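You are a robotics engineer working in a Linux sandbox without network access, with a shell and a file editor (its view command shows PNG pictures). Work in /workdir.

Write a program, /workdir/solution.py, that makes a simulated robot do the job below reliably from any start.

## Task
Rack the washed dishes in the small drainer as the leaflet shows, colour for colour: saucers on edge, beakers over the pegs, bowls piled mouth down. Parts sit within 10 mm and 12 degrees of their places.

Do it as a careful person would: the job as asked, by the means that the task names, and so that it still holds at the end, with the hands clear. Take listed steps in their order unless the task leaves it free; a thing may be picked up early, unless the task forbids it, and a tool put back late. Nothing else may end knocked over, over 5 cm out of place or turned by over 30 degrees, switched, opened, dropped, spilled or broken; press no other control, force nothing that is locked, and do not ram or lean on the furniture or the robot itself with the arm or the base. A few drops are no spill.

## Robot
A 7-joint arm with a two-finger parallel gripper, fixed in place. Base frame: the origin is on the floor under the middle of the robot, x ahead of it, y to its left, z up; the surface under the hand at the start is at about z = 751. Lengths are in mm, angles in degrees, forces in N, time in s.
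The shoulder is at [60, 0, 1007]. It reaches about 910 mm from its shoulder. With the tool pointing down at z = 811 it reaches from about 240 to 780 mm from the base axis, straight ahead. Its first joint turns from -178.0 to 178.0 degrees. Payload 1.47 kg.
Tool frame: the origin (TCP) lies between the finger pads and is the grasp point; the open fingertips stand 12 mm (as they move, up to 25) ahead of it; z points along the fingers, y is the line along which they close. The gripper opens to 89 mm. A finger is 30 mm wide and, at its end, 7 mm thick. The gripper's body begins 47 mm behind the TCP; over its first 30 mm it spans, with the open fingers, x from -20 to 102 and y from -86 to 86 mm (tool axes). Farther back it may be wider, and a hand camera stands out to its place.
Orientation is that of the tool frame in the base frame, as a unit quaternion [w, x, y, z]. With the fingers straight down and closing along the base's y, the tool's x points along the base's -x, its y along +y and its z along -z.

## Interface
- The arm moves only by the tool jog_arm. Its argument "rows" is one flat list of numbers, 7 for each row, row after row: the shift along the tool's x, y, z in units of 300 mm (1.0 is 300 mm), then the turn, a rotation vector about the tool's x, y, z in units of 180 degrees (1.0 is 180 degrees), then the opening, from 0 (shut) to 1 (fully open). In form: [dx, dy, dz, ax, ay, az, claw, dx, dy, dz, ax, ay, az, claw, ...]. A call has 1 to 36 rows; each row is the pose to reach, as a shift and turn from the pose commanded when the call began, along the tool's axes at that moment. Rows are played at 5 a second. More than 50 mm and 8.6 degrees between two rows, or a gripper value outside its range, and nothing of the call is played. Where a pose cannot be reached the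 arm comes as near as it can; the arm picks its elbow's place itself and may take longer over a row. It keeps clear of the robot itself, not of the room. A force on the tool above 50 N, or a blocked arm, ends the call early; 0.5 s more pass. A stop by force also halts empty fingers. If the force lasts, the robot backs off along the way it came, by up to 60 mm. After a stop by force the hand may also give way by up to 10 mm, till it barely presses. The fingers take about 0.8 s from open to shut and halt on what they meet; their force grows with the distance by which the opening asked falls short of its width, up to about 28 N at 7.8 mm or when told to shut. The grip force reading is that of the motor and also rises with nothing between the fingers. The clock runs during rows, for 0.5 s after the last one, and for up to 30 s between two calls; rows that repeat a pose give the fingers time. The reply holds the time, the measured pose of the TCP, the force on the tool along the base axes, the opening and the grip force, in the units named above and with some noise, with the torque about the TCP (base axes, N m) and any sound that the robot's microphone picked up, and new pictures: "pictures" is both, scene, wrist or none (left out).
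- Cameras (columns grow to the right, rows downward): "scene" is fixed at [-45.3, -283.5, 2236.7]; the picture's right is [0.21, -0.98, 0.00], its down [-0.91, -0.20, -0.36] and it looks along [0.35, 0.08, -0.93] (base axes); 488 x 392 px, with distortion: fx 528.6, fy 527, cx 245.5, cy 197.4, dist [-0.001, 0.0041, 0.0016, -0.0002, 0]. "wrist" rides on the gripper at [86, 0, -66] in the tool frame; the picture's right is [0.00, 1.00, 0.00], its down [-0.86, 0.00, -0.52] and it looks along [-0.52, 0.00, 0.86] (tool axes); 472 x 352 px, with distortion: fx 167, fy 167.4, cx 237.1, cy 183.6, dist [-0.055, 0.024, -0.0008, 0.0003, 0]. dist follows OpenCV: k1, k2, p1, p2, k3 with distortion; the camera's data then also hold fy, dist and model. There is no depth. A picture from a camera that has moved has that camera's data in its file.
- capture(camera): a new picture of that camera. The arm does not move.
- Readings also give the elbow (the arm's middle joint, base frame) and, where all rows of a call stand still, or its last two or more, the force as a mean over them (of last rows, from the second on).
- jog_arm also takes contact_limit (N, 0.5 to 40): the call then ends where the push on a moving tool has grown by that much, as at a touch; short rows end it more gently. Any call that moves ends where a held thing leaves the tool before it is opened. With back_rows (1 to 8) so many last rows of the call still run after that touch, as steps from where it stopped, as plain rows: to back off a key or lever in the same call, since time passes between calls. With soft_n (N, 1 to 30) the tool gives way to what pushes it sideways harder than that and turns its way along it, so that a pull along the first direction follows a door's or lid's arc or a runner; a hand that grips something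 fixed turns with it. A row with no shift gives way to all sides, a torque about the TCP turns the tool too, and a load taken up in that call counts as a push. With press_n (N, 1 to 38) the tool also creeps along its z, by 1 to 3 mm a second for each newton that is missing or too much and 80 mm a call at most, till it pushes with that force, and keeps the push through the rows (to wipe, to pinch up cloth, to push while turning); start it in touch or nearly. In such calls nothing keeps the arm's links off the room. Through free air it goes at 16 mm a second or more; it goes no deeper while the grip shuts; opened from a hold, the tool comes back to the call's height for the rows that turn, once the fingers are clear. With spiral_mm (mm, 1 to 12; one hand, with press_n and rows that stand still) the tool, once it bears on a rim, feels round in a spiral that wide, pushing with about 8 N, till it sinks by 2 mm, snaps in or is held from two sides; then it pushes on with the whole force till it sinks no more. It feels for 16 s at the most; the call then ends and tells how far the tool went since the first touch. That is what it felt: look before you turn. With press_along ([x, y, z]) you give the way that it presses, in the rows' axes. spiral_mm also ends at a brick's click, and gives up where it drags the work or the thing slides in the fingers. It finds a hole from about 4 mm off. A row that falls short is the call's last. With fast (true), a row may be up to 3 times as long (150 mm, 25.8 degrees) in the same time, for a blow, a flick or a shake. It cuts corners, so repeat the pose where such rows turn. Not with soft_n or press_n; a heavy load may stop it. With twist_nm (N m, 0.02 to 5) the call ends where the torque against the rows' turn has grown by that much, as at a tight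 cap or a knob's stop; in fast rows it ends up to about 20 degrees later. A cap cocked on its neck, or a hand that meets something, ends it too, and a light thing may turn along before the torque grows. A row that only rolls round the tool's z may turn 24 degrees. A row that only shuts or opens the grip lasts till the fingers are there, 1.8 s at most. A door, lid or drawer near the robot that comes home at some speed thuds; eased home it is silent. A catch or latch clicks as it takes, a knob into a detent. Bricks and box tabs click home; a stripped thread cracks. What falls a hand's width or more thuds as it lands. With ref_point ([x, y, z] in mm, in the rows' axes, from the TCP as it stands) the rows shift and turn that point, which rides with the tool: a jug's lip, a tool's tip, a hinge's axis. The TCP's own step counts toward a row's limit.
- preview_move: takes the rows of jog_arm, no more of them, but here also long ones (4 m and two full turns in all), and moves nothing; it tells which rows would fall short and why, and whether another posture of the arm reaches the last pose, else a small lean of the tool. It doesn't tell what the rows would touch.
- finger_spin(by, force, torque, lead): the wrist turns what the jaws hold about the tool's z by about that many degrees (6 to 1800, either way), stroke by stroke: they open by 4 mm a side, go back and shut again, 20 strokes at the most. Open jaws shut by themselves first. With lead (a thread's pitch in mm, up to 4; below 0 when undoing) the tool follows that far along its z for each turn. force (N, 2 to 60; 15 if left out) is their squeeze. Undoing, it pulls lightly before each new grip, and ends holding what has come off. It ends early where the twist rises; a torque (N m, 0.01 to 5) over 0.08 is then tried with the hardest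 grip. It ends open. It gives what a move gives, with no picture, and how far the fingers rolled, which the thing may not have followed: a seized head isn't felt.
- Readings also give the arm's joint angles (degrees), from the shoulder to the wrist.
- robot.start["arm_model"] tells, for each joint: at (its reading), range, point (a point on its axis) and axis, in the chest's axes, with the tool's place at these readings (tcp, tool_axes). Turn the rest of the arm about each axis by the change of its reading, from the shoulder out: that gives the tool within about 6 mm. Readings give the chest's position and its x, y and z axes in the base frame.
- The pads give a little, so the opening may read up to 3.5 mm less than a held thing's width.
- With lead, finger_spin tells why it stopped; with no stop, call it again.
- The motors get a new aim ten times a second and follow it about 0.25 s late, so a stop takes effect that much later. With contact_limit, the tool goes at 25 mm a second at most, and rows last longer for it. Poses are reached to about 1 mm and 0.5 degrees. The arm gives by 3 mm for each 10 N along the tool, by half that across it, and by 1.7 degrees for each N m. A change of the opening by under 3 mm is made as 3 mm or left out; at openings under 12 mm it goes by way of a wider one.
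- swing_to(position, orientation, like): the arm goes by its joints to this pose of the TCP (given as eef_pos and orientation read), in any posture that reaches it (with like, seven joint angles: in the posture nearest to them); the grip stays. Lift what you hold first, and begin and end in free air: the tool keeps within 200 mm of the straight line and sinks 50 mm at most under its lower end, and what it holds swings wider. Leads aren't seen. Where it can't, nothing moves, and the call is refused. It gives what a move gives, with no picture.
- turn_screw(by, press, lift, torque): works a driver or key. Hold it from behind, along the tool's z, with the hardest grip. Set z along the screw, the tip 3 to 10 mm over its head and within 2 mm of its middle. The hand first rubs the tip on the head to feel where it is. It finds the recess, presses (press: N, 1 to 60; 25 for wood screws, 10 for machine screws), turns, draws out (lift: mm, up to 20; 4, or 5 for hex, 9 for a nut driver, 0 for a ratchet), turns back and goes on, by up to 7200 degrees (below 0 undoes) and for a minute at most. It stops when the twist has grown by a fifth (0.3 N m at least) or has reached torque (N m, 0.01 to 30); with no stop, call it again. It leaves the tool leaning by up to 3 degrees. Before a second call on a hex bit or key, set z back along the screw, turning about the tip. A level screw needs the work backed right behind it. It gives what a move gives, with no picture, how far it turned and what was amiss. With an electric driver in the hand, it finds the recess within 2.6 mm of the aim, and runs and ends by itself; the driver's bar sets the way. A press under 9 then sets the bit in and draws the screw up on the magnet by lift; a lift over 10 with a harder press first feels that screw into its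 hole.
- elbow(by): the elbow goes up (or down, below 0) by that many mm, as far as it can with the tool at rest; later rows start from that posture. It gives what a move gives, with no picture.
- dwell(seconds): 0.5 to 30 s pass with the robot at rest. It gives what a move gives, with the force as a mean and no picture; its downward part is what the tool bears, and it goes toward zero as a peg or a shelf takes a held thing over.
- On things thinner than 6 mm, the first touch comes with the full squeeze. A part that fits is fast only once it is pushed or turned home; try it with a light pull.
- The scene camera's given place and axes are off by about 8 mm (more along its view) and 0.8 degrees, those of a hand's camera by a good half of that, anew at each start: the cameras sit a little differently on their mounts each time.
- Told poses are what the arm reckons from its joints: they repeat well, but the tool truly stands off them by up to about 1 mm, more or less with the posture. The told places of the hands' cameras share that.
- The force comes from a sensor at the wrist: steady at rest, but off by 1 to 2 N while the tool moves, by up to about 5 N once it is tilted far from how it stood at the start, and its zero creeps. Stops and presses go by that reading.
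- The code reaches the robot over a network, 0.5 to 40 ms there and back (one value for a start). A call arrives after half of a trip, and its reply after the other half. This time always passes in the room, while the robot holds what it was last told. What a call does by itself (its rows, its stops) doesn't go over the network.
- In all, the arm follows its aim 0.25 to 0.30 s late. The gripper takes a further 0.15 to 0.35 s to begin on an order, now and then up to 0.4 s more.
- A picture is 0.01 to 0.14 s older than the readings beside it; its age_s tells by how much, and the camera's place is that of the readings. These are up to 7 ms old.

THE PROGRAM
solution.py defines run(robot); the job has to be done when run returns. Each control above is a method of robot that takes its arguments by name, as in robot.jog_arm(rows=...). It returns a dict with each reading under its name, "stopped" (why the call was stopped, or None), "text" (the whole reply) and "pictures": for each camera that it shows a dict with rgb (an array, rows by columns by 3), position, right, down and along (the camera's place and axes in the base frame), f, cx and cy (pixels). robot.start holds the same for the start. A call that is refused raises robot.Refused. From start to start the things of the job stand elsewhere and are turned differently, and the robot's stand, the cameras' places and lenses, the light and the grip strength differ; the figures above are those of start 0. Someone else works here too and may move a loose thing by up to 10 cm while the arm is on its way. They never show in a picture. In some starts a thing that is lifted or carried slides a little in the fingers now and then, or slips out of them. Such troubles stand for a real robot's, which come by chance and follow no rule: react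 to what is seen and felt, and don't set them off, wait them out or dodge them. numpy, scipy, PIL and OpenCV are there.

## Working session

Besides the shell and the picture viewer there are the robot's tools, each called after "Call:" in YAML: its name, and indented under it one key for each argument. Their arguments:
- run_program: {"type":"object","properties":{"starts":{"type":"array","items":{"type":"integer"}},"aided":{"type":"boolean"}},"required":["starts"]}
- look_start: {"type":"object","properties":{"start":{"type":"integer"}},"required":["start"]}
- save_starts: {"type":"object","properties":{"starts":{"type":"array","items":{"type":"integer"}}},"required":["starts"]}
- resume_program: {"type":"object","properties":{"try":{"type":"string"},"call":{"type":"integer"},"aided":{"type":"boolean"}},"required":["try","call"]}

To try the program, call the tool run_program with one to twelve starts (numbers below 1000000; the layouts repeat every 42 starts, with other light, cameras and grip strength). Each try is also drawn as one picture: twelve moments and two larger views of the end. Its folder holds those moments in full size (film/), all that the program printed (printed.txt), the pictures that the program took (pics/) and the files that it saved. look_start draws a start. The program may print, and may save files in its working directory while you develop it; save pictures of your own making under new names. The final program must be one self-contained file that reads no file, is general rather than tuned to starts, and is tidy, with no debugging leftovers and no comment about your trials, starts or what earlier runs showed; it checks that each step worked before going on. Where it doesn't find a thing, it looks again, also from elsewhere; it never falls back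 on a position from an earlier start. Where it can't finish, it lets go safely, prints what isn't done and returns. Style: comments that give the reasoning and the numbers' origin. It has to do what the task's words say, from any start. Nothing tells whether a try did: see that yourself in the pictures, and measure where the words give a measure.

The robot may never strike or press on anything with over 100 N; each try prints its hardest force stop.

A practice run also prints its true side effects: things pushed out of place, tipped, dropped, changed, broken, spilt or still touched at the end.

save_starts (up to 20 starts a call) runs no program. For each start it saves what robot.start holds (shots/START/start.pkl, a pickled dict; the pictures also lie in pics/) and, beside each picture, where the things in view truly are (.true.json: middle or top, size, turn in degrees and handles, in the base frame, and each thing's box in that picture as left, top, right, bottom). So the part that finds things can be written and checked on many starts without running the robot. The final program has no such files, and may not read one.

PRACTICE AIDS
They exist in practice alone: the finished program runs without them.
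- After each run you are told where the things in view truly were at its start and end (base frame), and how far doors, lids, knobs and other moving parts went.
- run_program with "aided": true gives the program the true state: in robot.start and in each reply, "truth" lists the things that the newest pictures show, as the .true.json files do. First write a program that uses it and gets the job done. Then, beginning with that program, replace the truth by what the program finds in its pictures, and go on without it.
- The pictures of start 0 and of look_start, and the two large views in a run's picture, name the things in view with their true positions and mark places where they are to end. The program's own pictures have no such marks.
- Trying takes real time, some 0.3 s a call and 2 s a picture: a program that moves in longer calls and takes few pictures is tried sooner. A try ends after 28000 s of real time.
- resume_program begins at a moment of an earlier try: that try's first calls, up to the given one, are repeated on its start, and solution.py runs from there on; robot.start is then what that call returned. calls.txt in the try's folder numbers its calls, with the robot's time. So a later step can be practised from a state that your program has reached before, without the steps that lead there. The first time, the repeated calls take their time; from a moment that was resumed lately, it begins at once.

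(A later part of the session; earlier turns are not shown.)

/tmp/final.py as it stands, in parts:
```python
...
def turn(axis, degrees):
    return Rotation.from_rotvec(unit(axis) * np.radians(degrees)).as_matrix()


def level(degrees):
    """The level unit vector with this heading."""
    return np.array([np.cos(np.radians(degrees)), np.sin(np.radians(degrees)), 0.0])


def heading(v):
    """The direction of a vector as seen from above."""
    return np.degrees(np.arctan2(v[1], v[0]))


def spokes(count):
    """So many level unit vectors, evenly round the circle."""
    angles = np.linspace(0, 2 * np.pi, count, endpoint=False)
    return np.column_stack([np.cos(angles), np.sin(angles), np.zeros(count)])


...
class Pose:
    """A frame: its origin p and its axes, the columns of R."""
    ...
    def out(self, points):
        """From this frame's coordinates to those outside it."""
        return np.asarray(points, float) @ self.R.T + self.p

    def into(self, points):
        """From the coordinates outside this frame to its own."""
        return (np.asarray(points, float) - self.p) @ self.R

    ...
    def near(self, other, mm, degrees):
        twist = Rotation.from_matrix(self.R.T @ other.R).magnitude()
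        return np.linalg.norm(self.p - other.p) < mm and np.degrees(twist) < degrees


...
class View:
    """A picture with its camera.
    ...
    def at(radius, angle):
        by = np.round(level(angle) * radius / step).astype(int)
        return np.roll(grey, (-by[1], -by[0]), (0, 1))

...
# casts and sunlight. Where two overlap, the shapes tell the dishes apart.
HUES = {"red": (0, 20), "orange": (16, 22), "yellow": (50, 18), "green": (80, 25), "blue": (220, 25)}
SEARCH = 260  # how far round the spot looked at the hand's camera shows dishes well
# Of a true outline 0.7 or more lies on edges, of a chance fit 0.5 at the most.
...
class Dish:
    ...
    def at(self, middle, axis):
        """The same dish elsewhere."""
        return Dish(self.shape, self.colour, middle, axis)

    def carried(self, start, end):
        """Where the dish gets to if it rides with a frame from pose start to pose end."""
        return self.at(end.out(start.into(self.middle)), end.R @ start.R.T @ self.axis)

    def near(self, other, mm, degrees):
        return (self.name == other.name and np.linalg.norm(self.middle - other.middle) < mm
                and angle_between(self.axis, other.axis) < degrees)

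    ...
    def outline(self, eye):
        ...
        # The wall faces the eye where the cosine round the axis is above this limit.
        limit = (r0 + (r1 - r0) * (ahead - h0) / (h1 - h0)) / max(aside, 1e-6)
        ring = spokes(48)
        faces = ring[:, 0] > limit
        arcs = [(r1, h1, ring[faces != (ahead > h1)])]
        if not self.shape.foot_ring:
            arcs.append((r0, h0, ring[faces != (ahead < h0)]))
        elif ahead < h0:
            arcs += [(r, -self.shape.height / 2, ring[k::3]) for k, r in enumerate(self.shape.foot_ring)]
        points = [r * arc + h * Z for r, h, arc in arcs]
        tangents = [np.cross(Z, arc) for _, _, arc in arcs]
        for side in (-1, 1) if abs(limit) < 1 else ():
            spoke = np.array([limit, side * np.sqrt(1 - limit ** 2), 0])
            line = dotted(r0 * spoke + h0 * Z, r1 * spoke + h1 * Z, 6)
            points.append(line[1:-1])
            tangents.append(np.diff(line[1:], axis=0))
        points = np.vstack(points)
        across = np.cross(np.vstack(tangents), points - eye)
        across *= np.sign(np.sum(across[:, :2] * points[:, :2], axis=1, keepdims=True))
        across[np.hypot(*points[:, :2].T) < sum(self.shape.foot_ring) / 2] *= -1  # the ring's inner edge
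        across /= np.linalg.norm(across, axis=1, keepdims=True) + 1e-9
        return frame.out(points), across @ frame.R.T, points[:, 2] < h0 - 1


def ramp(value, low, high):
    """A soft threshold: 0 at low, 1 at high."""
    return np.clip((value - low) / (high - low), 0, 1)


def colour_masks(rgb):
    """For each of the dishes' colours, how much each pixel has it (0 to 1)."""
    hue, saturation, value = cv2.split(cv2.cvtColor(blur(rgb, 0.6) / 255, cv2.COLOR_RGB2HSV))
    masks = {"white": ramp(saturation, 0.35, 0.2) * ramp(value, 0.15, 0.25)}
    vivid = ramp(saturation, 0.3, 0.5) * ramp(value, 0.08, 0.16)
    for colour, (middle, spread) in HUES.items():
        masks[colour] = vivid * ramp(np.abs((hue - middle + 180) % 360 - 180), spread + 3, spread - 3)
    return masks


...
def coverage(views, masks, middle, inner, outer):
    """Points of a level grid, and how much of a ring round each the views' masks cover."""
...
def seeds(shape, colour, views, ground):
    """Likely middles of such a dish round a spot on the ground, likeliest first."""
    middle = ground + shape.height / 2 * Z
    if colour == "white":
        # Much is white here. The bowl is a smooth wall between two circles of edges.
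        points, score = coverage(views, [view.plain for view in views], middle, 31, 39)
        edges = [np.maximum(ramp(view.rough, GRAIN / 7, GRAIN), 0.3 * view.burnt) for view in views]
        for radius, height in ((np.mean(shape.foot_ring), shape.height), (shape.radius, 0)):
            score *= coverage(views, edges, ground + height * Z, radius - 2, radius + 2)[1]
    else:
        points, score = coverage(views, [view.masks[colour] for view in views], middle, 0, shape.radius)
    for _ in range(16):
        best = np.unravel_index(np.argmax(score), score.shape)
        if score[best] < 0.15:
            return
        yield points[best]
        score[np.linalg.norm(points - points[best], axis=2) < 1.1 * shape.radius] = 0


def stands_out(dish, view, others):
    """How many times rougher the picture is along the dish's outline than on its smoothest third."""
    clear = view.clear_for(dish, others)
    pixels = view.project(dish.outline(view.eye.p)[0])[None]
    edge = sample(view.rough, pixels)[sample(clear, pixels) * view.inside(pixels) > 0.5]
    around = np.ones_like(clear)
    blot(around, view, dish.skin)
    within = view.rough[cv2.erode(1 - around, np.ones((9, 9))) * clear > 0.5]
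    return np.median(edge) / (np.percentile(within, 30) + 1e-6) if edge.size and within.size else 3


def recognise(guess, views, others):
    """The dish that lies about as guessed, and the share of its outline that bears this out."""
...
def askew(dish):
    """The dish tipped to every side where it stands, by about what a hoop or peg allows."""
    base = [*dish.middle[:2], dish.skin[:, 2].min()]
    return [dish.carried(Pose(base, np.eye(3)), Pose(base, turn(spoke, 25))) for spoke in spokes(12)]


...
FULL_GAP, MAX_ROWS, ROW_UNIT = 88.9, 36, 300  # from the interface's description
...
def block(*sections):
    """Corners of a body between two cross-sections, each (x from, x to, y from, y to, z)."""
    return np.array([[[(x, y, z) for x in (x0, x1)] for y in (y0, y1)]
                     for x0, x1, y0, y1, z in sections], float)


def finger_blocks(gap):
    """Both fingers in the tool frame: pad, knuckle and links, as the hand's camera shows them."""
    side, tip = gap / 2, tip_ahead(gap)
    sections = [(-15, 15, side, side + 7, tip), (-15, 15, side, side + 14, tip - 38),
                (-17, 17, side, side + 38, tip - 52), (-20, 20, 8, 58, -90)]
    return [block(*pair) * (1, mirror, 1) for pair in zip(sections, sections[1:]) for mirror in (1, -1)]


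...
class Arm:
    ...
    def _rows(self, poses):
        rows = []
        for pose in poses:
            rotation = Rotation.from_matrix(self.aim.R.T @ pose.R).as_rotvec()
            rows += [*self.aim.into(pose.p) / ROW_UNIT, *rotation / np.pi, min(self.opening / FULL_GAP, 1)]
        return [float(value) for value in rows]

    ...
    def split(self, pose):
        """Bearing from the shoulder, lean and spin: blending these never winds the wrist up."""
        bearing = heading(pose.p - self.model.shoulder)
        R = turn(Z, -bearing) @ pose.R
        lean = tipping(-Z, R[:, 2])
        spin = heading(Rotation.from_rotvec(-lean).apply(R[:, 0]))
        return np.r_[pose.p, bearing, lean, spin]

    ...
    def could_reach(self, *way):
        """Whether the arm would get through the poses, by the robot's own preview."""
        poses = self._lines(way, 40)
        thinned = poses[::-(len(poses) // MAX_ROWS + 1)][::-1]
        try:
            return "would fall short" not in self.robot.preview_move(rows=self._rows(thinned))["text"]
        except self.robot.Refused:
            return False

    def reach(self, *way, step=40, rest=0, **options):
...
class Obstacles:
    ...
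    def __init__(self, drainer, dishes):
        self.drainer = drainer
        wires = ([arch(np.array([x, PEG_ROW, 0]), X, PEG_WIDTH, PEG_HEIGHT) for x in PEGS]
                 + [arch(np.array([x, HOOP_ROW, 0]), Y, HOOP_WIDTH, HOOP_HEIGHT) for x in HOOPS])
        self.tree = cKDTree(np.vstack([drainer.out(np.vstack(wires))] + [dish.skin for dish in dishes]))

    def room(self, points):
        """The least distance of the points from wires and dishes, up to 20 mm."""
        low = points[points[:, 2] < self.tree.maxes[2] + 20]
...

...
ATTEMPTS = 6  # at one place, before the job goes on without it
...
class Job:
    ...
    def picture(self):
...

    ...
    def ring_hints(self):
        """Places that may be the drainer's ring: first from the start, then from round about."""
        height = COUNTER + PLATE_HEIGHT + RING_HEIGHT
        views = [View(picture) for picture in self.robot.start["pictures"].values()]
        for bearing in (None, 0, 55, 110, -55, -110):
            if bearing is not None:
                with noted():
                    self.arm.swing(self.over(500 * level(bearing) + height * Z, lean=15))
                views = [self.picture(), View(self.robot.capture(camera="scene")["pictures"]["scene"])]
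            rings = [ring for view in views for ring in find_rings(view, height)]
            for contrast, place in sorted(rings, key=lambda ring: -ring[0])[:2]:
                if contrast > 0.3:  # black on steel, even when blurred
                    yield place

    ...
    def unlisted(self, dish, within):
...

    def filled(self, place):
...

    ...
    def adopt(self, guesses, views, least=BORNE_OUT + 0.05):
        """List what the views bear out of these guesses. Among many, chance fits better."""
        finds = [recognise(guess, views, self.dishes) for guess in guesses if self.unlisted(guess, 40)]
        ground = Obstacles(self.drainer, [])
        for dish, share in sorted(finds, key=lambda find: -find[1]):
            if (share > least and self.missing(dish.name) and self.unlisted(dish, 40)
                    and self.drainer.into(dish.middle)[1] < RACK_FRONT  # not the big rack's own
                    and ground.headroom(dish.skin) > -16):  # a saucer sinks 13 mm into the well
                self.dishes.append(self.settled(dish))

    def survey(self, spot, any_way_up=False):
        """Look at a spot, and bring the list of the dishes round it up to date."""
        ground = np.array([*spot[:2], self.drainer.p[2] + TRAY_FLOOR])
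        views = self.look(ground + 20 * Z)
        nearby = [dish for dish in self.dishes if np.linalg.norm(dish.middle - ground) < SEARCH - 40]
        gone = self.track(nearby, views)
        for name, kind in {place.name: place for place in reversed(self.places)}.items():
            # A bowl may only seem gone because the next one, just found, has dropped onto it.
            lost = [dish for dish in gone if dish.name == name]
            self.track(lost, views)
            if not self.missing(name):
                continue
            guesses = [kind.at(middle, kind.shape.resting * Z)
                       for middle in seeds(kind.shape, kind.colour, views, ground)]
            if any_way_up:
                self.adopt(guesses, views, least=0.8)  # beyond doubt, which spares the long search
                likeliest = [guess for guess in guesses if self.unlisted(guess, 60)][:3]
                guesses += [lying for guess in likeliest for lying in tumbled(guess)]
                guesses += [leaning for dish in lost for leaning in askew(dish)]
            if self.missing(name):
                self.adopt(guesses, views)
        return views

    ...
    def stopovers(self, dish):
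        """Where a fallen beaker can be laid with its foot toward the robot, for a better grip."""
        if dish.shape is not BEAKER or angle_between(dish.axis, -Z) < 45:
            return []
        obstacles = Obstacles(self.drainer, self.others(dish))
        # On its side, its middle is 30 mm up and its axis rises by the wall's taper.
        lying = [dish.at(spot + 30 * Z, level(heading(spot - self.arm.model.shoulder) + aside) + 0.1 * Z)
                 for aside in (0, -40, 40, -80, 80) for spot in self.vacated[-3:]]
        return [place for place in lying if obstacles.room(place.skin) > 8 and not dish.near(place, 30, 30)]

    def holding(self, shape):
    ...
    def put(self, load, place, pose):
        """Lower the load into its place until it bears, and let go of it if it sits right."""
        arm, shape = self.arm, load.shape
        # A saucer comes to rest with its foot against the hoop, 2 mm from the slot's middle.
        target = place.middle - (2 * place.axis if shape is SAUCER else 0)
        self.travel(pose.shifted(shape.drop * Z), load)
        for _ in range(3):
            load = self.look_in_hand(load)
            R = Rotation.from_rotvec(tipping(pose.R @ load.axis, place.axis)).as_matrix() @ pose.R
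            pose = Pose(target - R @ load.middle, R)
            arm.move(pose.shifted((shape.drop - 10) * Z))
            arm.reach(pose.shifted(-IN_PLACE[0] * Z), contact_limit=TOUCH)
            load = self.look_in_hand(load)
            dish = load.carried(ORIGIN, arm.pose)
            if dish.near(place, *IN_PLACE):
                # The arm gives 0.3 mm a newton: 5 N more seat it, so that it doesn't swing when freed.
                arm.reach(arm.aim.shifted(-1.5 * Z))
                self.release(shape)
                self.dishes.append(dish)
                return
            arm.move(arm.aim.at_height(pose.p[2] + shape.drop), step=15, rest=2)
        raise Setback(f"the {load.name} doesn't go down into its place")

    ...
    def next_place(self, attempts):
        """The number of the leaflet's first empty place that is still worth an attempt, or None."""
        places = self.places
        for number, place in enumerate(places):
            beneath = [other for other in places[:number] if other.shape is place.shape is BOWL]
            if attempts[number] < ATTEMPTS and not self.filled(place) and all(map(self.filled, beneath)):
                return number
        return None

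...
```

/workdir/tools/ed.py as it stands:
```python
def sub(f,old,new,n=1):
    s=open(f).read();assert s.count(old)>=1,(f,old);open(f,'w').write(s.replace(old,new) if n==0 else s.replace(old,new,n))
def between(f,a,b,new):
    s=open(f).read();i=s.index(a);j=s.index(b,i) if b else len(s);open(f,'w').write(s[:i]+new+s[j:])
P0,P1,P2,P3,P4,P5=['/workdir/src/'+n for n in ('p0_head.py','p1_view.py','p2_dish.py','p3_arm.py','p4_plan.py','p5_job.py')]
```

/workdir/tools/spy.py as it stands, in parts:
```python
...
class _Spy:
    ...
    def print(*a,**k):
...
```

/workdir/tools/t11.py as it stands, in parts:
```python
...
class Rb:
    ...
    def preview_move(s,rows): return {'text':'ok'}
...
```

```bash
cd /workdir && cat src/p*.py > /tmp/final.py && python - <<'EOF'
import ast,re,collections
s=open('/tmp/final.py').read();t=ast.parse(s)
names=collections.Counter(re.findall(r'[A-Za-z_]\w*',s))
defs=[n.name for n in ast.walk(t) if isinstance(n,(ast.FunctionDef,ast.ClassDef))]+[a.asname or a.name for n in ast.walk(t) if isinstance(n,(ast.Import,ast.ImportFrom)) for a in n.names]+[x.id for n in t.body if isinstance(n,ast.Assign) for x in ast.walk(n.targets[0]) if isinstance(x,ast.Name)]
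print('unused',[d for d in defs if names[d]<2])
for f in ast.walk(t):
    if isinstance(f,ast.FunctionDef):
        st={n.id for n in ast.walk(f) if isinstance(n,ast.Name) and isinstance(n.ctx,ast.Store)}|{a.arg for a in f.args.args}
        ld={n.id for n in ast.walk(f) if isinstance(n,ast.Name) and isinstance(n.ctx,ast.Load)}
        if st-ld-{'_','self'}: print(f.name,st-ld)
print('long',[(i+1,len(l)) for i,l in enumerate(s.split('\n')) if len(l)>100])
print(re.findall(r'.*\b(?:open\(|truth|pickle|debug|trial|start \d|earlier|sleep|dwell).*',s))
print(len(s.split('\n')))
EOF
```

```text
unused []
long [(348, 101), (407, 105), (418, 105), (434, 102), (572, 104), (582, 101), (612, 101), (640, 104), (751, 107), (808, 102), (857, 104), (865, 102), (1035, 103), (1128, 103), (1140, 101), (1196, 105), (1198, 108), (1265, 103), (1310, 105)]
[]
1355
```

```bash
cd /workdir/tools && python - <<'EOF'
from ed import *
sub(P2,'''HUES = {"red": (0, 20), "orange": (16, 22), "yellow": (50, 18), "green": (80, 25), "blue": (220, 25)}''','''HUES = {"red": (0, 20), "orange": (16, 22), "yellow": (50, 18),
        "green": (80, 25), "blue": (220, 25)}''')
sub(P2,'''            arcs += [(r, -self.shape.height / 2, ring[k::3]) for k, r in enumerate(self.shape.foot_ring)]''','''            arcs += [(r, -self.shape.height / 2, ring[k::3])
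                     for k, r in enumerate(self.shape.foot_ring)]''')
sub(P2,'''        across[np.hypot(*points[:, :2].T) < sum(self.shape.foot_ring) / 2] *= -1  # the ring's inner edge''','''        # The foot ring's inner edge faces the axis.
        across[np.hypot(*points[:, :2].T) < sum(self.shape.foot_ring) / 2] *= -1''')
sub(P2,'''        masks[colour] = vivid * ramp(np.abs((hue - middle + 180) % 360 - 180), spread + 3, spread - 3)''','''        masks[colour] = vivid * ramp(np.abs((hue - middle + 180) % 360 - 180),
                                     spread + 3, spread - 3)''')
sub(P2,'''        points, score = coverage(views, [view.masks[colour] for view in views], middle, 0, shape.radius)''','''        points, score = coverage(views, [view.masks[colour] for view in views],
                                 middle, 0, shape.radius)''')
sub(P2,'''How many times rougher the picture is along the dish's outline than on its smoothest third.''','''How many times rougher the picture is along a dish's outline than on its smoothest third.''')
sub(P2,'''    return np.median(edge) / (np.percentile(within, 30) + 1e-6) if edge.size and within.size else 3''','''    if not (edge.size and within.size):
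        return 3  # hidden in this view, which doesn't speak against it
    return np.median(edge) / (np.percentile(within, 30) + 1e-6)''')
sub(P2,'''    return [dish.carried(Pose(base, np.eye(3)), Pose(base, turn(spoke, 25))) for spoke in spokes(12)]''','''    return [dish.carried(Pose(base, np.eye(3)), Pose(base, turn(spoke, 25)))
            for spoke in spokes(12)]''')
sub(P3,'''    return [block(*pair) * (1, mirror, 1) for pair in zip(sections, sections[1:]) for mirror in (1, -1)]''','''    return [block(*pair) * (1, mirror, 1)
            for pair in zip(sections, sections[1:]) for mirror in (1, -1)]''')
sub(P3,'''            rows += [*self.aim.into(pose.p) / ROW_UNIT, *rotation / np.pi, min(self.opening / FULL_GAP, 1)]''','''            rows += [*self.aim.into(pose.p) / ROW_UNIT, *rotation / np.pi,
                     min(self.opening / FULL_GAP, 1)]''')
sub(P3,'''            return "would fall short" not in self.robot.preview_move(rows=self._rows(thinned))["text"]
        except self.robot.Refused:
            return False
''','''            preview = self.robot.preview_move(rows=self._rows(thinned))
        except self.robot.Refused:
            return False
        return "would fall short" not in preview["text"]
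''')
sub(P4,'''        self.tree = cKDTree(np.vstack([drainer.out(np.vstack(wires))] + [dish.skin for dish in dishes]))''','''        self.tree = cKDTree(np.vstack([drainer.out(np.vstack(wires))]
                                      + [dish.skin for dish in dishes]))''')
sub(P5,'''                views = [self.picture(), View(self.robot.capture(camera="scene")["pictures"]["scene"])]''','''                views = [self.picture(),
                         View(self.robot.capture(camera="scene")["pictures"]["scene"])]''')
sub(P5,'''        finds = [recognise(guess, views, self.dishes) for guess in guesses if self.unlisted(guess, 40)]''','''        finds = [recognise(guess, views, self.dishes)
                 for guess in guesses if self.unlisted(guess, 40)]''')
sub(P5,'''        nearby = [dish for dish in self.dishes if np.linalg.norm(dish.middle - ground) < SEARCH - 40]''','''        nearby = [dish for dish in self.dishes
                  if np.linalg.norm(dish.middle - ground) < SEARCH - 40]''')
sub(P5,'''        lying = [dish.at(spot + 30 * Z, level(heading(spot - self.arm.model.shoulder) + aside) + 0.1 * Z)
''','''        lying = [dish.at(spot + 30 * Z,
                         level(heading(spot - self.arm.model.shoulder) + aside) + 0.1 * Z)
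''')
sub(P5,'''        return [place for place in lying if obstacles.room(place.skin) > 8 and not dish.near(place, 30, 30)]''','''        return [place for place in lying
                if obstacles.room(place.skin) > 8 and not dish.near(place, 30, 30)]''')
sub(P5,'''# The arm gives 0.3 mm a newton: 5 N more seat it, so that it doesn't swing when freed.''','''# The arm gives 0.3 mm a newton: 5 N more seat it, so it doesn't swing when freed.''')
sub(P5,'''            if attempts[number] < ATTEMPTS and not self.filled(place) and all(map(self.filled, beneath)):''','''            if (attempts[number] < ATTEMPTS and not self.filled(place)
                    and all(map(self.filled, beneath))):''')
EOF
cd .. && cat src/p*.py > solution.py && awk 'length>100' solution.py; python -B - <<'EOF'
import ast,difflib
a,b=(ast.unparse(ast.parse(open(f).read())).split('\n') for f in ('/tmp/final.py','/workdir/solution.py'))
print('\n'.join(l for l in difflib.unified_diff(a,b,n=0,lineterm='') if l[0] in '+-'))
import solution
EOF
grep -nE 'truth|pickle|open\(|Spy|dbg|TEST' solution.py; md5sum solution.py; cp solution.py v/final_candidate.py
```

```text
        """The least height of the points over the drainer's plate or, beside it, the trays' floor."""
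--- 
+++ 
-    """How many times rougher the picture is along the dish's outline than on its smoothest third."""
+    """How many times rougher the picture is along a dish's outline than on its smoothest third."""
-    return np.median(edge) / (np.percentile(within, 30) + 1e-06) if edge.size and within.size else 3
+    if not (edge.size and within.size):
+        return 3
+    return np.median(edge) / (np.percentile(within, 30) + 1e-06)
-            return 'would fall short' not in self.robot.preview_move(rows=self._rows(thinned))['text']
+            preview = self.robot.preview_move(rows=self._rows(thinned))
+        return 'would fall short' not in preview['text']
20926b975b7cb51823aea4b886f602cf  solution.py
```

```bash
cd /workdir && sed -i "s/The least height of the points over the drainer's plate or, beside it, the trays' floor\./The points' least height over the drainer's plate or, beside it, the trays' floor./" src/p4_plan.py && cat src/p*.py > solution.py && awk 'length>100' solution.py; python -B -c "import solution" && cp solution.py v/final_candidate.py && md5sum solution.py
```

```text
c6e137239e01fa043133a655c89cc28a  solution.py
```

Call:
run_program:
  starts: [30,31,32,33,34,35,36,37,38,39,40,41]
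  aided: false

```text
start 30: the program ran to its end; ended at 435 s after 303 calls; force stops 0; side effects: none; picture: runs/027_start30/film.png
truly, at the start (base frame, mm): small steel drainer middle [396.0, -58.0, 796.0], turned -92.0 degrees; orange saucer middle [374.0, 343.0, 768.0], turned -92.0 degrees; green saucer middle [368.0, 203.0, 768.0], turned -52.0 degrees; orange saucer middle [516.0, 197.0, 768.0], turned -12.0 degrees; green saucer middle [522.0, 337.0, 768.0], turned 28.0 degrees; blue beaker middle [532.0, -335.0, 795.0], turned -95.0 degrees; blue beaker middle [524.0, -422.0, 795.0], turned -70.0 degrees; blue beaker middle [517.0, -510.0, 795.0], turned -45.0 degrees; blue beaker middle [417.0, -501.0, 795.0], turned -20.0 degrees; white dip bowl middle [420.0, -353.0, 779.0], turned -95.0 degrees; red dip bowl middle [315.0, -332.0, 779.0], turned -95.0 degrees; yellow dip bowl middle [310.0, -466.0, 779.0], turned -95.0 degrees; cream tray middle [415.0, -413.0, 758.0], turned -95.0 degrees; green plate middle [857.0, -385.0, 907.0], turned 0.0 degrees; small white plate middle [857.0, -370.0, 892.0], turned 2.0 degrees; small white bowl middle [802.0, -509.0, 927.0], turned 8.0 degrees
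truly, at the end (base frame, mm): small steel drainer middle [396.0, -58.0, 796.0], turned -92.0 degrees; orange saucer middle [342.0, 4.0, 820.0], turned 178.0 degrees; green saucer middle [342.0, 43.0, 820.0], turned -180.0 degrees; orange saucer middle [344.0, 81.0, 820.0], turned -5.0 degrees; green saucer middle [340.0, -34.0, 820.0], turned -4.0 degrees; blue beaker middle [457.0, 69.0, 815.0], turned 10.0 degrees; blue beaker middle [453.0, -17.0, 815.0], turned -25.0 degrees; blue beaker middle [447.0, -188.0, 815.0], turned 0.0 degrees; blue beaker middle [450.0, -103.0, 815.0], turned -4.0 degrees; white dip bowl middle [339.0, -148.0, 799.0], turned -83.0 degrees; red dip bowl middle [339.0, -148.0, 812.0], turned -82.0 degrees; yellow dip bowl middle [338.0, -148.0, 825.0], turned -64.0 degrees; grey tray middle [445.0, 270.0, 758.0], turned -92.0 degrees; cream tray middle [415.0, -413.0, 758.0], turned -95.0 degrees
Setback: the white bowl isn't where it was
All dishes are racked.

start 31: the program ran to its end; ended at 564 s after 417 calls; force stops 0; side effects: none; picture: runs/027_start31/film.png
truly, at the start (base frame, mm): small steel drainer middle [454.0, 288.0, 789.0], turned -58.0 degrees; orange saucer middle [205.0, 610.0, 761.0], turned -60.0 degrees; green saucer middle [275.0, 489.0, 761.0], turned -20.0 degrees; orange saucer middle [403.0, 564.0, 761.0], turned 20.0 degrees; green saucer middle [333.0, 684.0, 761.0], turned 60.0 degrees; blue beaker middle [707.0, 135.0, 787.0], turned -58.0 degrees; blue beaker middle [754.0, 60.0, 787.0], turned -33.0 degrees; blue beaker middle [801.0, -14.0, 787.0], turned -8.0 degrees; blue beaker middle [716.0, -67.0, 787.0], turned 17.0 degrees; white dip bowl middle [629.0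, 53.0, 771.0], turned -58.0 degrees; red dip bowl middle [533.0, 7.0, 771.0], turned -58.0 degrees; yellow dip bowl middle [609.0, -104.0, 771.0], turned -58.0 degrees
truly, at the end (base frame, mm): small steel drainer middle [454.0, 288.0, 789.0], turned -58.0 degrees; orange saucer middle [205.0, 610.0, 761.0], turned -60.0 degrees; green saucer middle [353.0, 341.0, 812.0], turned -145.0 degrees; orange saucer middle [332.0, 373.0, 812.0], turned 28.0 degrees; green saucer middle [394.0, 276.0, 812.0], turned -140.0 degrees; blue beaker middle [431.0, 426.0, 807.0], turned 31.0 degrees; blue beaker middle [477.0, 354.0, 807.0], turned 62.0 degrees; blue beaker middle [570.0, 209.0, 807.0], turned -8.0 degrees; blue beaker middle [524.0, 282.0, 807.0], turned 17.0 degrees; white dip bowl middle [458.0, 181.0, 791.0], turned -26.0 degrees; red dip bowl middle [457.0, 181.0, 804.0], turned -24.0 degrees; yellow dip bowl middle [457.0, 182.0, 817.0], turned -13.0 degrees; grey tray middle [304.0, 587.0, 751.0], turned -60.0 degrees; cream tray middle [661.0, 2.0, 751.0], turned -58.0 degrees
Setback: the orange saucer isn't where it was
Setback: the orange saucer isn't where it was
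Setback: the orange saucer isn't where it was
Setback: the orange saucer isn't where it was
Setback: the orange saucer isn't where it was
Setback: the orange saucer isn't where it was
Setback: the hand can't get at the orange saucer as it lies
Setback: the hand can't get at the orange saucer as it lies
Not racked: orange saucer.

start 32: the program ran to its end; ended at 453 s after 307 calls; force stops 0; side effects: none; picture: runs/027_start32/film.png
truly, at the start (base frame, mm): small steel drainer middle [332.0, 409.0, 786.0], turned -45.0 degrees; orange saucer middle [21.0, 663.0, 758.0], turned -45.0 degrees; green saucer middle [120.0, 564.0, 758.0], turned -5.0 degrees; orange saucer middle [225.0, 669.0, 758.0], turned 35.0 degrees; green saucer middle [125.0, 768.0, 758.0], turned 75.0 degrees; blue beaker middle [624.0, 327.0, 784.0], turned -47.0 degrees; blue beaker middle [684.0, 263.0, 784.0], turned -22.0 degrees; blue beaker middle [743.0, 198.0, 784.0], turned 3.0 degrees; blue beaker middle [670.0, 130.0, 784.0], turned 28.0 degrees; white dip bowl middle [562.0, 232.0, 768.0], turned -47.0 degrees; red dip bowl middle [476.0, 169.0, 768.0], turned -47.0 degrees; yellow dip bowl middle [571.0, 75.0, 768.0], turned -47.0 degrees; cream tray middle [603.0, 188.0, 748.0], turned -47.0 degrees
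truly, at the end (base frame, mm): small steel drainer middle [332.0, 409.0, 786.0], turned -45.0 degrees; orange saucer middle [249.0, 410.0, 809.0], turned -135.0 degrees; green saucer middle [222.0, 437.0, 809.0], turned -133.0 degrees; orange saucer middle [195.0, 463.0, 809.0], turned 41.0 degrees; green saucer middle [276.0, 383.0, 809.0], turned 43.0 degrees; blue beaker middle [279.0, 540.0, 804.0], turned 72.0 degrees; blue beaker middle [341.0, 478.0, 804.0], turned 98.0 degrees; blue beaker middle [463.0, 358.0, 804.0], turned 33.0 degrees; blue beaker middle [403.0, 418.0, 804.0], turned 103.0 degrees; white dip bowl middle [359.0, 306.0, 788.0], turned -35.0 degrees; red dip bowl middle [359.0, 306.0, 801.0], turned -17.0 degrees; yellow dip bowl middle [359.0, 305.0, 814.0], turned -11.0 degrees; grey tray middle [123.0, 666.0, 748.0], turned -45.0 degrees; cream tray middle [603.0, 188.0, 748.0], turned -47.0 degrees
Setback: stopped in row 6: the held thing left the tool; the commanded pose is now the measured one
All dishes are racked.

start 33: the program ran to its end; ended at 418 s after 287 calls; force stops 0; side effects: none; picture: runs/027_start33/film.png
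truly, at the start (base frame, mm): small steel drainer middle [312.0, 338.0, 795.0], turned -48.0 degrees; orange saucer middle [13.0, 610.0, 767.0], turned -49.0 degrees; green saucer middle [104.0, 504.0, 767.0], turned -9.0 degrees; orange saucer middle [216.0, 600.0, 767.0], turned 31.0 degrees; green saucer middle [125.0, 706.0, 767.0], turned 71.0 degrees; blue beaker middle [586.0, 239.0, 794.0], turned -50.0 degrees; blue beaker middle [643.0, 171.0, 794.0], turned -25.0 degrees; blue beaker middle [700.0, 104.0, 794.0], turned 0.0 degrees; blue beaker middle [624.0, 40.0, 794.0], turned 25.0 degrees; white dip bowl middle [520.0, 146.0, 778.0], turned -50.0 degrees; red dip bowl middle [432.0, 87.0, 778.0], turned -50.0 degrees; yellow dip bowl middle [523.0, -12.0, 778.0], turned -50.0 degrees; cream tray middle [559.0, 100.0, 757.0], turned -50.0 degrees
truly, at the end (base frame, mm): small steel drainer middle [312.0, 338.0, 795.0], turned -48.0 degrees; orange saucer middle [229.0, 345.0, 819.0], turned -139.0 degrees; green saucer middle [205.0, 373.0, 818.0], turned -136.0 degrees; orange saucer middle [179.0, 401.0, 818.0], turned 36.0 degrees; green saucer middle [254.0, 316.0, 819.0], turned 40.0 degrees; blue beaker middle [268.0, 471.0, 814.0], turned 55.0 degrees; blue beaker middle [325.0, 407.0, 814.0], turned 95.0 degrees; blue beaker middle [439.0, 280.0, 814.0], turned 45.0 degrees; blue beaker middle [382.0, 343.0, 814.0], turned 100.0 degrees; white dip bowl middle [332.0, 233.0, 798.0], turned -19.0 degrees; red dip bowl middle [332.0, 234.0, 811.0], turned -19.0 degrees; yellow dip bowl middle [332.0, 233.0, 824.0], turned -7.0 degrees; grey tray middle [115.0, 605.0, 757.0], turned -49.0 degrees; cream tray middle [559.0, 100.0, 757.0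], turned -50.0 degrees
All dishes are racked.

start 34: the program ran to its end; ended at 421 s after 281 calls; force stops 0; side effects: none; picture: runs/027_start34/film.png
truly, at the start (base frame, mm): small steel drainer middle [378.0, 151.0, 789.0], turned -77.0 degrees; orange saucer middle [249.0, 532.0, 761.0], turned -77.0 degrees; green saucer middle [281.0, 395.0, 761.0], turned -37.0 degrees; orange saucer middle [425.0, 429.0, 761.0], turned 3.0 degrees; green saucer middle [393.0, 565.0, 761.0], turned 43.0 degrees; blue beaker middle [571.0, -85.0, 787.0], turned -77.0 degrees; blue beaker middle [590.0, -171.0, 787.0], turned -52.0 degrees; blue beaker middle [609.0, -257.0, 787.0], turned -27.0 degrees; blue beaker middle [511.0, -278.0, 787.0], turned -2.0 degrees; white dip bowl middle [469.0, -136.0, 771.0], turned -77.0 degrees; red dip bowl middle [363.0, -148.0, 771.0], turned -77.0 degrees; yellow dip bowl middle [398.0, -277.0, 771.0], turned -77.0 degrees; cream tray middle [482.0, -195.0, 751.0], turned -77.0 degrees; blue scouring sponge middle [750.0, -265.0, 754.0]
truly, at the end (base frame, mm): small steel drainer middle [378.0, 151.0, 789.0], turned -77.0 degrees; orange saucer middle [309.0, 196.0, 812.0], turned -166.0 degrees; green saucer middle [300.0, 233.0, 812.0], turned -164.0 degrees; orange saucer middle [291.0, 270.0, 812.0], turned 9.0 degrees; green saucer middle [318.0, 159.0, 812.0], turned 12.0 degrees; blue beaker middle [402.0, 289.0, 807.0], turned 43.0 degrees; blue beaker middle [422.0, 205.0, 807.0], turned 82.0 degrees; blue beaker middle [463.0, 39.0, 807.0], turned 18.0 degrees; blue beaker middle [442.0, 122.0, 807.0], turned 73.0 degrees; white dip bowl middle [347.0, 50.0, 791.0], turned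 -47.0 degrees; red dip bowl middle [347.0, 50.0, 804.0], turned -34.0 degrees; yellow dip bowl middle [348.0, 48.0, 817.0], turned 43.0 degrees; grey tray middle [337.0, 480.0, 751.0], turned -77.0 degrees
All dishes are racked.

start 35: the program ran to its end; ended at 446 s after 307 calls; force stops 0; side effects: none; picture: runs/027_start35/film.png
truly, at the start (base frame, mm): small steel drainer middle [429.0, -18.0, 789.0], turned -83.0 degrees; orange saucer middle [342.0, 374.0, 761.0], turned -83.0 degrees; green saucer middle [359.0, 235.0, 761.0], turned -43.0 degrees; orange saucer middle [506.0, 253.0, 761.0], turned -3.0 degrees; green saucer middle [489.0, 392.0, 761.0], turned 37.0 degrees; blue beaker middle [607.0, -246.0, 787.0], turned -83.0 degrees; blue beaker middle [618.0, -333.0, 787.0], turned -58.0 degrees; blue beaker middle [628.0, -420.0, 787.0], turned -33.0 degrees; blue beaker middle [529.0, -432.0, 787.0], turned -8.0 degrees; white dip bowl middle [501.0, -287.0, 771.0], turned -83.0 degrees; red dip bowl middle [395.0, -287.0, 771.0], turned -83.0 degrees; yellow dip bowl middle [417.0, -420.0, 771.0], turned -83.0 degrees; grey tray middle [424.0, 313.0, 751.0], turned -83.0 degrees
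truly, at the end (base frame, mm): small steel drainer middle [429.0, -18.0, 789.0], turned -83.0 degrees; orange saucer middle [364.0, 35.0, 813.0], turned -172.0 degrees; green saucer middle [359.0, 70.0, 811.0], turned -160.0 degrees; orange saucer middle [354.0, 110.0, 812.0], turned 4.0 degrees; green saucer middle [368.0, -3.0, 812.0], turned 6.0 degrees; blue beaker middle [469.0, 117.0, 807.0], turned 7.0 degrees; blue beaker middle [479.0, 32.0, 807.0], turned -13.0 degrees; blue beaker middle [500.0, -140.0, 807.0], turned 12.0 degrees; blue beaker middle [489.0, -54.0, 807.0], turned 7.0 degrees; white dip bowl middle [386.0, -116.0, 791.0], turned -69.0 degrees; red dip bowl middle [386.0, -115.0, 804.0], turned -68.0 degrees; yellow dip bowl middle [386.0, -116.0, 817.0], turned -58.0 degrees; grey tray middle [424.0, 313.0, 751.0], turned -83.0 degrees; cream tray middle [508.0, -346.0, 751.0], turned -83.0 degrees
Setback: stopped in row 5: the held thing left the tool; the commanded pose is now the measured one
All dishes are racked.

start 36: the program ran to its end; ended at 618 s after 456 calls; force stops 0; side effects: none; picture: runs/027_start36/film.png
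truly, at the start (base frame, mm): small steel drainer middle [423.0, -14.0, 785.0], turned -78.0 degrees; orange saucer middle [300.0, 369.0, 757.0], turned -78.0 degrees; green saucer middle [330.0, 232.0, 757.0], turned -38.0 degrees; orange saucer middle [610.0, 249.0, 753.0], turned -178.0 degrees; green saucer middle [445.0, 400.0, 757.0], turned 42.0 degrees; blue beaker middle [620.0, -251.0, 784.0], turned -79.0 degrees; blue beaker middle [636.0, -337.0, 784.0], turned -54.0 degrees; blue beaker middle [653.0, -424.0, 784.0], turned -29.0 degrees; blue beaker middle [555.0, -442.0, 784.0], turned -4.0 degrees; white dip bowl middle [517.0, -299.0, 768.0], turned -79.0 degrees; red dip bowl middle [411.0, -307.0, 768.0], turned -79.0 degrees; yellow dip bowl middle [442.0, -437.0, 768.0], turned -79.0 degrees; cream tray middle [528.0, -358.0, 747.0], turned -79.0 degrees
truly, at the end (base frame, mm): small steel drainer middle [423.0, -14.0, 785.0], turned -78.0 degrees; orange saucer middle [337.0, 107.0, 809.0], turned -166.0 degrees; green saucer middle [346.0, 70.0, 809.0], turned -2.0 degrees; orange saucer middle [610.0, 249.0, 753.0], turned -178.0 degrees; green saucer middle [361.0, -5.0, 809.0], turned 12.0 degrees; blue beaker middle [450.0, 124.0, 804.0], turned 11.0 degrees; blue beaker middle [469.0, 41.0, 804.0], turned -10.0 degrees; blue beaker middle [505.0, -128.0, 804.0], turned 3.0 degrees; blue beaker middle [487.0, -44.0, 804.0], turned 11.0 degrees; white dip bowl middle [388.0, -115.0, 788.0], turned -66.0 degrees; red dip bowl middle [390.0, -115.0, 801.0], turned -50.0 degrees; yellow dip bowl middle [389.0, -115.0, 814.0], turned -49.0 degrees; grey tray middle [387.0, 316.0, 747.0], turned -78.0 degrees
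Setback: the orange saucer isn't where it was
Setback: the orange saucer isn't where it was
Setback: the orange saucer isn't where it was
Setback: the orange saucer isn't where it was
Setback: the orange saucer isn't where it was
Setback: the orange saucer isn't where it was
Setback: the orange saucer isn't where it was
Setback: the orange saucer isn't where it was
Setback: the hand can't get at the orange saucer as it lies
Setback: the hand can't get at the orange saucer as it lies
Not racked: orange saucer.

start 37: the program ran to its end; ended at 428 s after 284 calls; force stops 0; side effects: none; picture: runs/027_start37/film.png
truly, at the start (base frame, mm): small steel drainer middle [373.0, 251.0, 803.0], turned -58.0 degrees; orange saucer middle [125.0, 568.0, 775.0], turned -58.0 degrees; green saucer middle [201.0, 450.0, 775.0], turned -18.0 degrees; orange saucer middle [449.0, 564.0, 772.0], turned -92.0 degrees; green saucer middle [250.0, 647.0, 775.0], turned 62.0 degrees; blue beaker middle [628.0, 99.0, 802.0], turned -54.0 degrees; blue beaker middle [680.0, 28.0, 802.0], turned -29.0 degrees; blue beaker middle [732.0, -43.0, 802.0], turned -4.0 degrees; blue beaker middle [651.0, -102.0, 802.0], turned 21.0 degrees; white dip bowl middle [556.0, 12.0, 786.0], turned -54.0 degrees; red dip bowl middle [463.0, -41.0, 786.0], turned -54.0 degrees; yellow dip bowl middle [546.0, -146.0, 786.0], turned -54.0 degrees
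truly, at the end (base frame, mm): small steel drainer middle [373.0, 251.0, 803.0], turned -58.0 degrees; orange saucer middle [292.0, 271.0, 827.0], turned -147.0 degrees; green saucer middle [271.0, 303.0, 827.0], turned -145.0 degrees; orange saucer middle [250.0, 335.0, 827.0], turned -148.0 degrees; green saucer middle [312.0, 239.0, 827.0], turned 31.0 degrees; blue beaker middle [351.0, 390.0, 822.0], turned 51.0 degrees; blue beaker middle [398.0, 317.0, 822.0], turned 91.0 degrees; blue beaker middle [489.0, 173.0, 822.0], turned 135.0 degrees; blue beaker middle [443.0, 246.0, 822.0], turned 36.0 degrees; white dip bowl middle [376.0, 145.0, 806.0], turned -24.0 degrees; red dip bowl middle [377.0, 145.0, 819.0], turned -24.0 degrees; yellow dip bowl middle [375.0, 145.0, 832.0], turned -9.0 degrees; grey tray middle [228.0, 550.0, 765.0], turned -57.0 degrees
All dishes are racked.

start 38: the program ran to its end; ended at 409 s after 282 calls; force stops 0; side effects: none; picture: runs/027_start38/film.png
truly, at the start (base frame, mm): small steel drainer middle [413.0, 244.0, 797.0], turned -59.0 degrees; orange saucer middle [175.0, 568.0, 769.0], turned -59.0 degrees; green saucer middle [246.0, 448.0, 769.0], turned -19.0 degrees; orange saucer middle [501.0, 553.0, 765.0], turned -156.0 degrees; green saucer middle [302.0, 644.0, 769.0], turned 61.0 degrees; blue beaker middle [681.0, 94.0, 796.0], turned -62.0 degrees; blue beaker middle [722.0, 16.0, 796.0], turned -37.0 degrees; blue beaker middle [763.0, -62.0, 796.0], turned -12.0 degrees; blue beaker middle [674.0, -108.0, 796.0], turned 13.0 degrees; white dip bowl middle [596.0, 18.0, 780.0], turned -62.0 degrees; red dip bowl middle [497.0, -21.0, 780.0], turned -62.0 degrees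; yellow dip bowl middle [565.0, -136.0, 780.0], turned -62.0 degrees; grey tray middle [274.0, 546.0, 759.0], turned -59.0 degrees
truly, at the end (base frame, mm): small steel drainer middle [413.0, 244.0, 797.0], turned -59.0 degrees; orange saucer middle [332.0, 267.0, 821.0], turned -149.0 degrees; green saucer middle [313.0, 299.0, 821.0], turned -146.0 degrees; orange saucer middle [293.0, 331.0, 821.0], turned 58.0 degrees; green saucer middle [351.0, 233.0, 821.0], turned 29.0 degrees; blue beaker middle [394.0, 383.0, 816.0], turned 29.0 degrees; blue beaker middle [438.0, 310.0, 816.0], turned 83.0 degrees; blue beaker middle [527.0, 163.0, 816.0], turned 18.0 degrees; blue beaker middle [482.0, 236.0, 816.0], turned 28.0 degrees; white dip bowl middle [412.0, 137.0, 800.0], turned -46.0 degrees; red dip bowl middle [413.0, 137.0, 813.0], turned -47.0 degrees; yellow dip bowl middle [412.0, 137.0, 826.0], turned -33.0 degrees; grey tray middle [275.0, 547.0, 759.0], turned -59.0 degrees; cream tray middle [624.0, -35.0, 759.0], turned -62.0 degrees
All dishes are racked.

start 39: the program ran to its end; ended at 996 s after 753 calls; force stops 0; side effects: none; picture: runs/027_start39/film.png
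truly, at the start (base frame, mm): small steel drainer middle [434.0, 210.0, 801.0], turned -54.0 degrees; orange saucer middle [168.0, 512.0, 773.0], turned -54.0 degrees; green saucer middle [250.0, 398.0, 773.0], turned -14.0 degrees; orange saucer middle [370.0, 485.0, 773.0], turned 26.0 degrees; green saucer middle [288.0, 598.0, 773.0], turned 66.0 degrees; blue beaker middle [704.0, 81.0, 800.0], turned -55.0 degrees; blue beaker middle [755.0, 9.0, 800.0], turned -30.0 degrees; blue beaker middle [806.0, -63.0, 800.0], turned -5.0 degrees; blue beaker middle [724.0, -121.0, 800.0], turned 20.0 degrees; white dip bowl middle [630.0, -6.0, 784.0], turned -55.0 degrees; red dip bowl middle [537.0, -57.0, 784.0], turned -55.0 degrees; yellow dip bowl middle [619.0, -163.0, 784.0], turned -55.0 degrees; cream tray middle [665.0, -55.0, 763.0], turned -55.0 degrees
truly, at the end (base frame, mm): small steel drainer middle [434.0, 210.0, 801.0], turned -54.0 degrees; orange saucer middle [352.0, 225.0, 824.0], turned -143.0 degrees; green saucer middle [329.0, 256.0, 825.0], turned -142.0 degrees; orange saucer middle [308.0, 287.0, 825.0], turned 33.0 degrees; green saucer middle [374.0, 194.0, 825.0], turned 35.0 degrees; blue beaker middle [404.0, 348.0, 820.0], turned 35.0 degrees; blue beaker middle [755.0, 9.0, 800.0], turned -30.0 degrees; blue beaker middle [505.0, 209.0, 820.0], turned 10.0 degrees; blue beaker middle [454.0, 278.0, 820.0], turned 36.0 degrees; white dip bowl middle [444.0, 105.0, 804.0], turned -39.0 degrees; red dip bowl middle [443.0, 105.0, 817.0], turned 6.0 degrees; yellow dip bowl middle [444.0, 105.0, 830.0], turned -25.0 degrees; grey tray middle [269.0, 498.0, 763.0], turned -54.0 degrees; cream tray middle [665.0, -55.0, 763.0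], turned -55.0 degrees
Setback: the blue beaker isn't where it was
Setback: the blue beaker isn't where it was
Setback: the blue beaker isn't where it was
Setback: the blue beaker isn't where it was
Setback: the blue beaker isn't where it was
Setback: the blue beaker isn't where it was
Setback: the blue beaker isn't where it was
Setback: the blue beaker isn't where it was
Setback: the blue beaker isn't where it was
Setback: the blue beaker isn't where it was
Setback: the blue beaker isn't where it was
Setback: the blue beaker isn't where it was
Setback: the blue beaker isn't where it was
Setback: the blue beaker isn't where it was
Setback: the blue beaker isn't where it was
Setback: the blue beaker isn't where it was
Setback: the blue beaker isn't where it was
Setback: the blue beaker isn't where it was
Setback: the blue beaker isn't where it was
Setback: the blue beaker isn't where it was
Setback: the blue beaker isn't where it was
Setback: the blue beaker isn't where it was
Setback: the blue beaker isn't where it was
Setback: the blue beaker isn't where it was
Not racked: blue beaker.

start 40: the program ran to its end; ended at 500 s after 353 calls; force stops 0; side effects: none; picture: runs/027_start40/film.png
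truly, at the start (base frame, mm): small steel drainer middle [449.0, 204.0, 804.0], turned -55.0 degrees; orange saucer middle [208.0, 524.0, 776.0], turned -57.0 degrees; green saucer middle [284.0, 406.0, 776.0], turned -17.0 degrees; orange saucer middle [409.0, 487.0, 776.0], turned 23.0 degrees; green saucer middle [333.0, 604.0, 776.0], turned 63.0 degrees; blue beaker middle [710.0, 83.0, 803.0], turned -54.0 degrees; blue beaker middle [762.0, 12.0, 803.0], turned -29.0 degrees; blue beaker middle [814.0, -60.0, 803.0], turned -4.0 degrees; blue beaker middle [734.0, -119.0, 803.0], turned 21.0 degrees; white dip bowl middle [638.0, -5.0, 787.0], turned -54.0 degrees; red dip bowl middle [545.0, -58.0, 787.0], turned -54.0 degrees; yellow dip bowl middle [629.0, -163.0, 787.0], turned -54.0 degrees
truly, at the end (base frame, mm): small steel drainer middle [449.0, 204.0, 804.0], turned -55.0 degrees; orange saucer middle [367.0, 221.0, 828.0], turned -144.0 degrees; green saucer middle [345.0, 251.0, 828.0], turned -140.0 degrees; orange saucer middle [323.0, 282.0, 828.0], turned 31.0 degrees; green saucer middle [389.0, 189.0, 828.0], turned 34.0 degrees; blue beaker middle [420.0, 342.0, 823.0], turned 36.0 degrees; blue beaker middle [470.0, 272.0, 823.0], turned 91.0 degrees; blue beaker middle [568.0, 132.0, 823.0], turned 11.0 degrees; blue beaker middle [519.0, 201.0, 823.0], turned 52.0 degrees; white dip bowl middle [457.0, 98.0, 807.0], turned -39.0 degrees; red dip bowl middle [456.0, 98.0, 820.0], turned -39.0 degrees; yellow dip bowl middle [457.0, 98.0, 833.0], turned -24.0 degrees; grey tray middle [309.0, 505.0, 766.0], turned -57.0 degrees; cream tray middle [673.0, -53.0, 766.0], turned -54.0 degrees
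Setback: stopped in row 6: the held thing left the tool; the commanded pose is now the measured one
Setback: the blue beaker isn't where it was
Setback: stopped in row 4: the held thing left the tool; the commanded pose is now the measured one
All dishes are racked.

start 41: the program ran to its end; ended at 421 s after 285 calls; force stops 0; side effects: none; picture: runs/027_start41/film.png
truly, at the start (base frame, mm): small steel drainer middle [466.0, 252.0, 788.0], turned -54.0 degrees; orange saucer middle [198.0, 552.0, 760.0], turned -54.0 degrees; green saucer middle [281.0, 439.0, 760.0], turned -14.0 degrees; orange saucer middle [400.0, 526.0, 760.0], turned 26.0 degrees; green saucer middle [317.0, 639.0, 760.0], turned 66.0 degrees; blue beaker middle [745.0, 114.0, 787.0], turned -56.0 degrees; blue beaker middle [794.0, 41.0, 787.0], turned -31.0 degrees; blue beaker middle [843.0, -32.0, 787.0], turned -6.0 degrees; blue beaker middle [760.0, -88.0, 787.0], turned 19.0 degrees; white dip bowl middle [669.0, 29.0, 771.0], turned -56.0 degrees; red dip bowl middle [575.0, -20.0, 771.0], turned -56.0 degrees; yellow dip bowl middle [655.0, -128.0, 771.0], turned -56.0 degrees; grey tray middle [299.0, 539.0, 750.0], turned -54.0 degrees
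truly, at the end (base frame, mm): small steel drainer middle [466.0, 252.0, 788.0], turned -54.0 degrees; orange saucer middle [385.0, 267.0, 812.0], turned -142.0 degrees; green saucer middle [361.0, 297.0, 812.0], turned -141.0 degrees; orange saucer middle [339.0, 327.0, 812.0], turned 34.0 degrees; green saucer middle [406.0, 236.0, 812.0], turned 36.0 degrees; blue beaker middle [436.0, 390.0, 807.0], turned 33.0 degrees; blue beaker middle [487.0, 321.0, 807.0], turned 74.0 degrees; blue beaker middle [587.0, 182.0, 807.0], turned -6.0 degrees; blue beaker middle [537.0, 252.0, 807.0], turned 4.0 degrees; white dip bowl middle [477.0, 147.0, 791.0], turned -40.0 degrees; red dip bowl middle [478.0, 147.0, 804.0], turned -26.0 degrees; yellow dip bowl middle [477.0, 147.0, 817.0], turned -26.0 degrees; grey tray middle [299.0, 539.0, 750.0], turned -54.0 degrees
All dishes are racked.
```

```bash
cd /workdir; ls runs/027_start39 runs/027_start39/pics | head -20; sed -n 95,125p runs/027_start39/calls.txt | cut -c1-200; cat runs/027_start39/pics/$(ls runs/027_start39/pics | grep json | sed -n 5p) | head -c 900
```

```text
runs/027_start39:
calls.txt
film
film.png
pics
printed.txt
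solution.py

runs/027_start39/pics:
000_scene.json
000_scene.png
000_wrist.json
000_wrist.png
003_wrist.json
003_wrist.png
006_wrist.json
006_wrist.png
008_wrist.json
008_wrist.png
011_wrist.json
95 137.1 s jog_arm
96 138.5 s swing_to
97 138.6 s preview_move
98 141.0 s jog_arm
99 141.0 s capture
100 143.6 s jog_arm
101 143.6 s capture
102 143.8 s preview_move
103 147.4 s jog_arm
104 147.4 s capture
105 150.0 s jog_arm
106 150.0 s capture
107 150.3 s preview_move
108 152.9 s jog_arm
109 152.9 s capture
110 155.7 s jog_arm
111 157.8 s jog_arm
112 163.3 s jog_arm
113 163.3 s capture
114 164.1 s jog_arm
115 167.8 s jog_arm
116 167.8 s capture
117 168.6 s jog_arm
118 170.4 s jog_arm
119 172.0 s jog_arm
120 172.0 s preview_move
121 175.0 s jog_arm
122 175.1 s capture
123 177.7 s jog_arm
124 177.7 s capture
125 177.8 s preview_move
{"position": [481.5, 220.7, 998.7], "right": [0.5839, -0.8119, 0.0031], "down": [-0.8014, -0.5757, 0.1624], "along": [-0.13, -0.0972, -0.9867], "f": 167.0, "cx": 237.1, "cy": 183.6, "fy": 167.4, "dist": [-0.055, 0.024, -0.0008, 0.0003, 0], "model": "radial", "age_s": 0.123}
```

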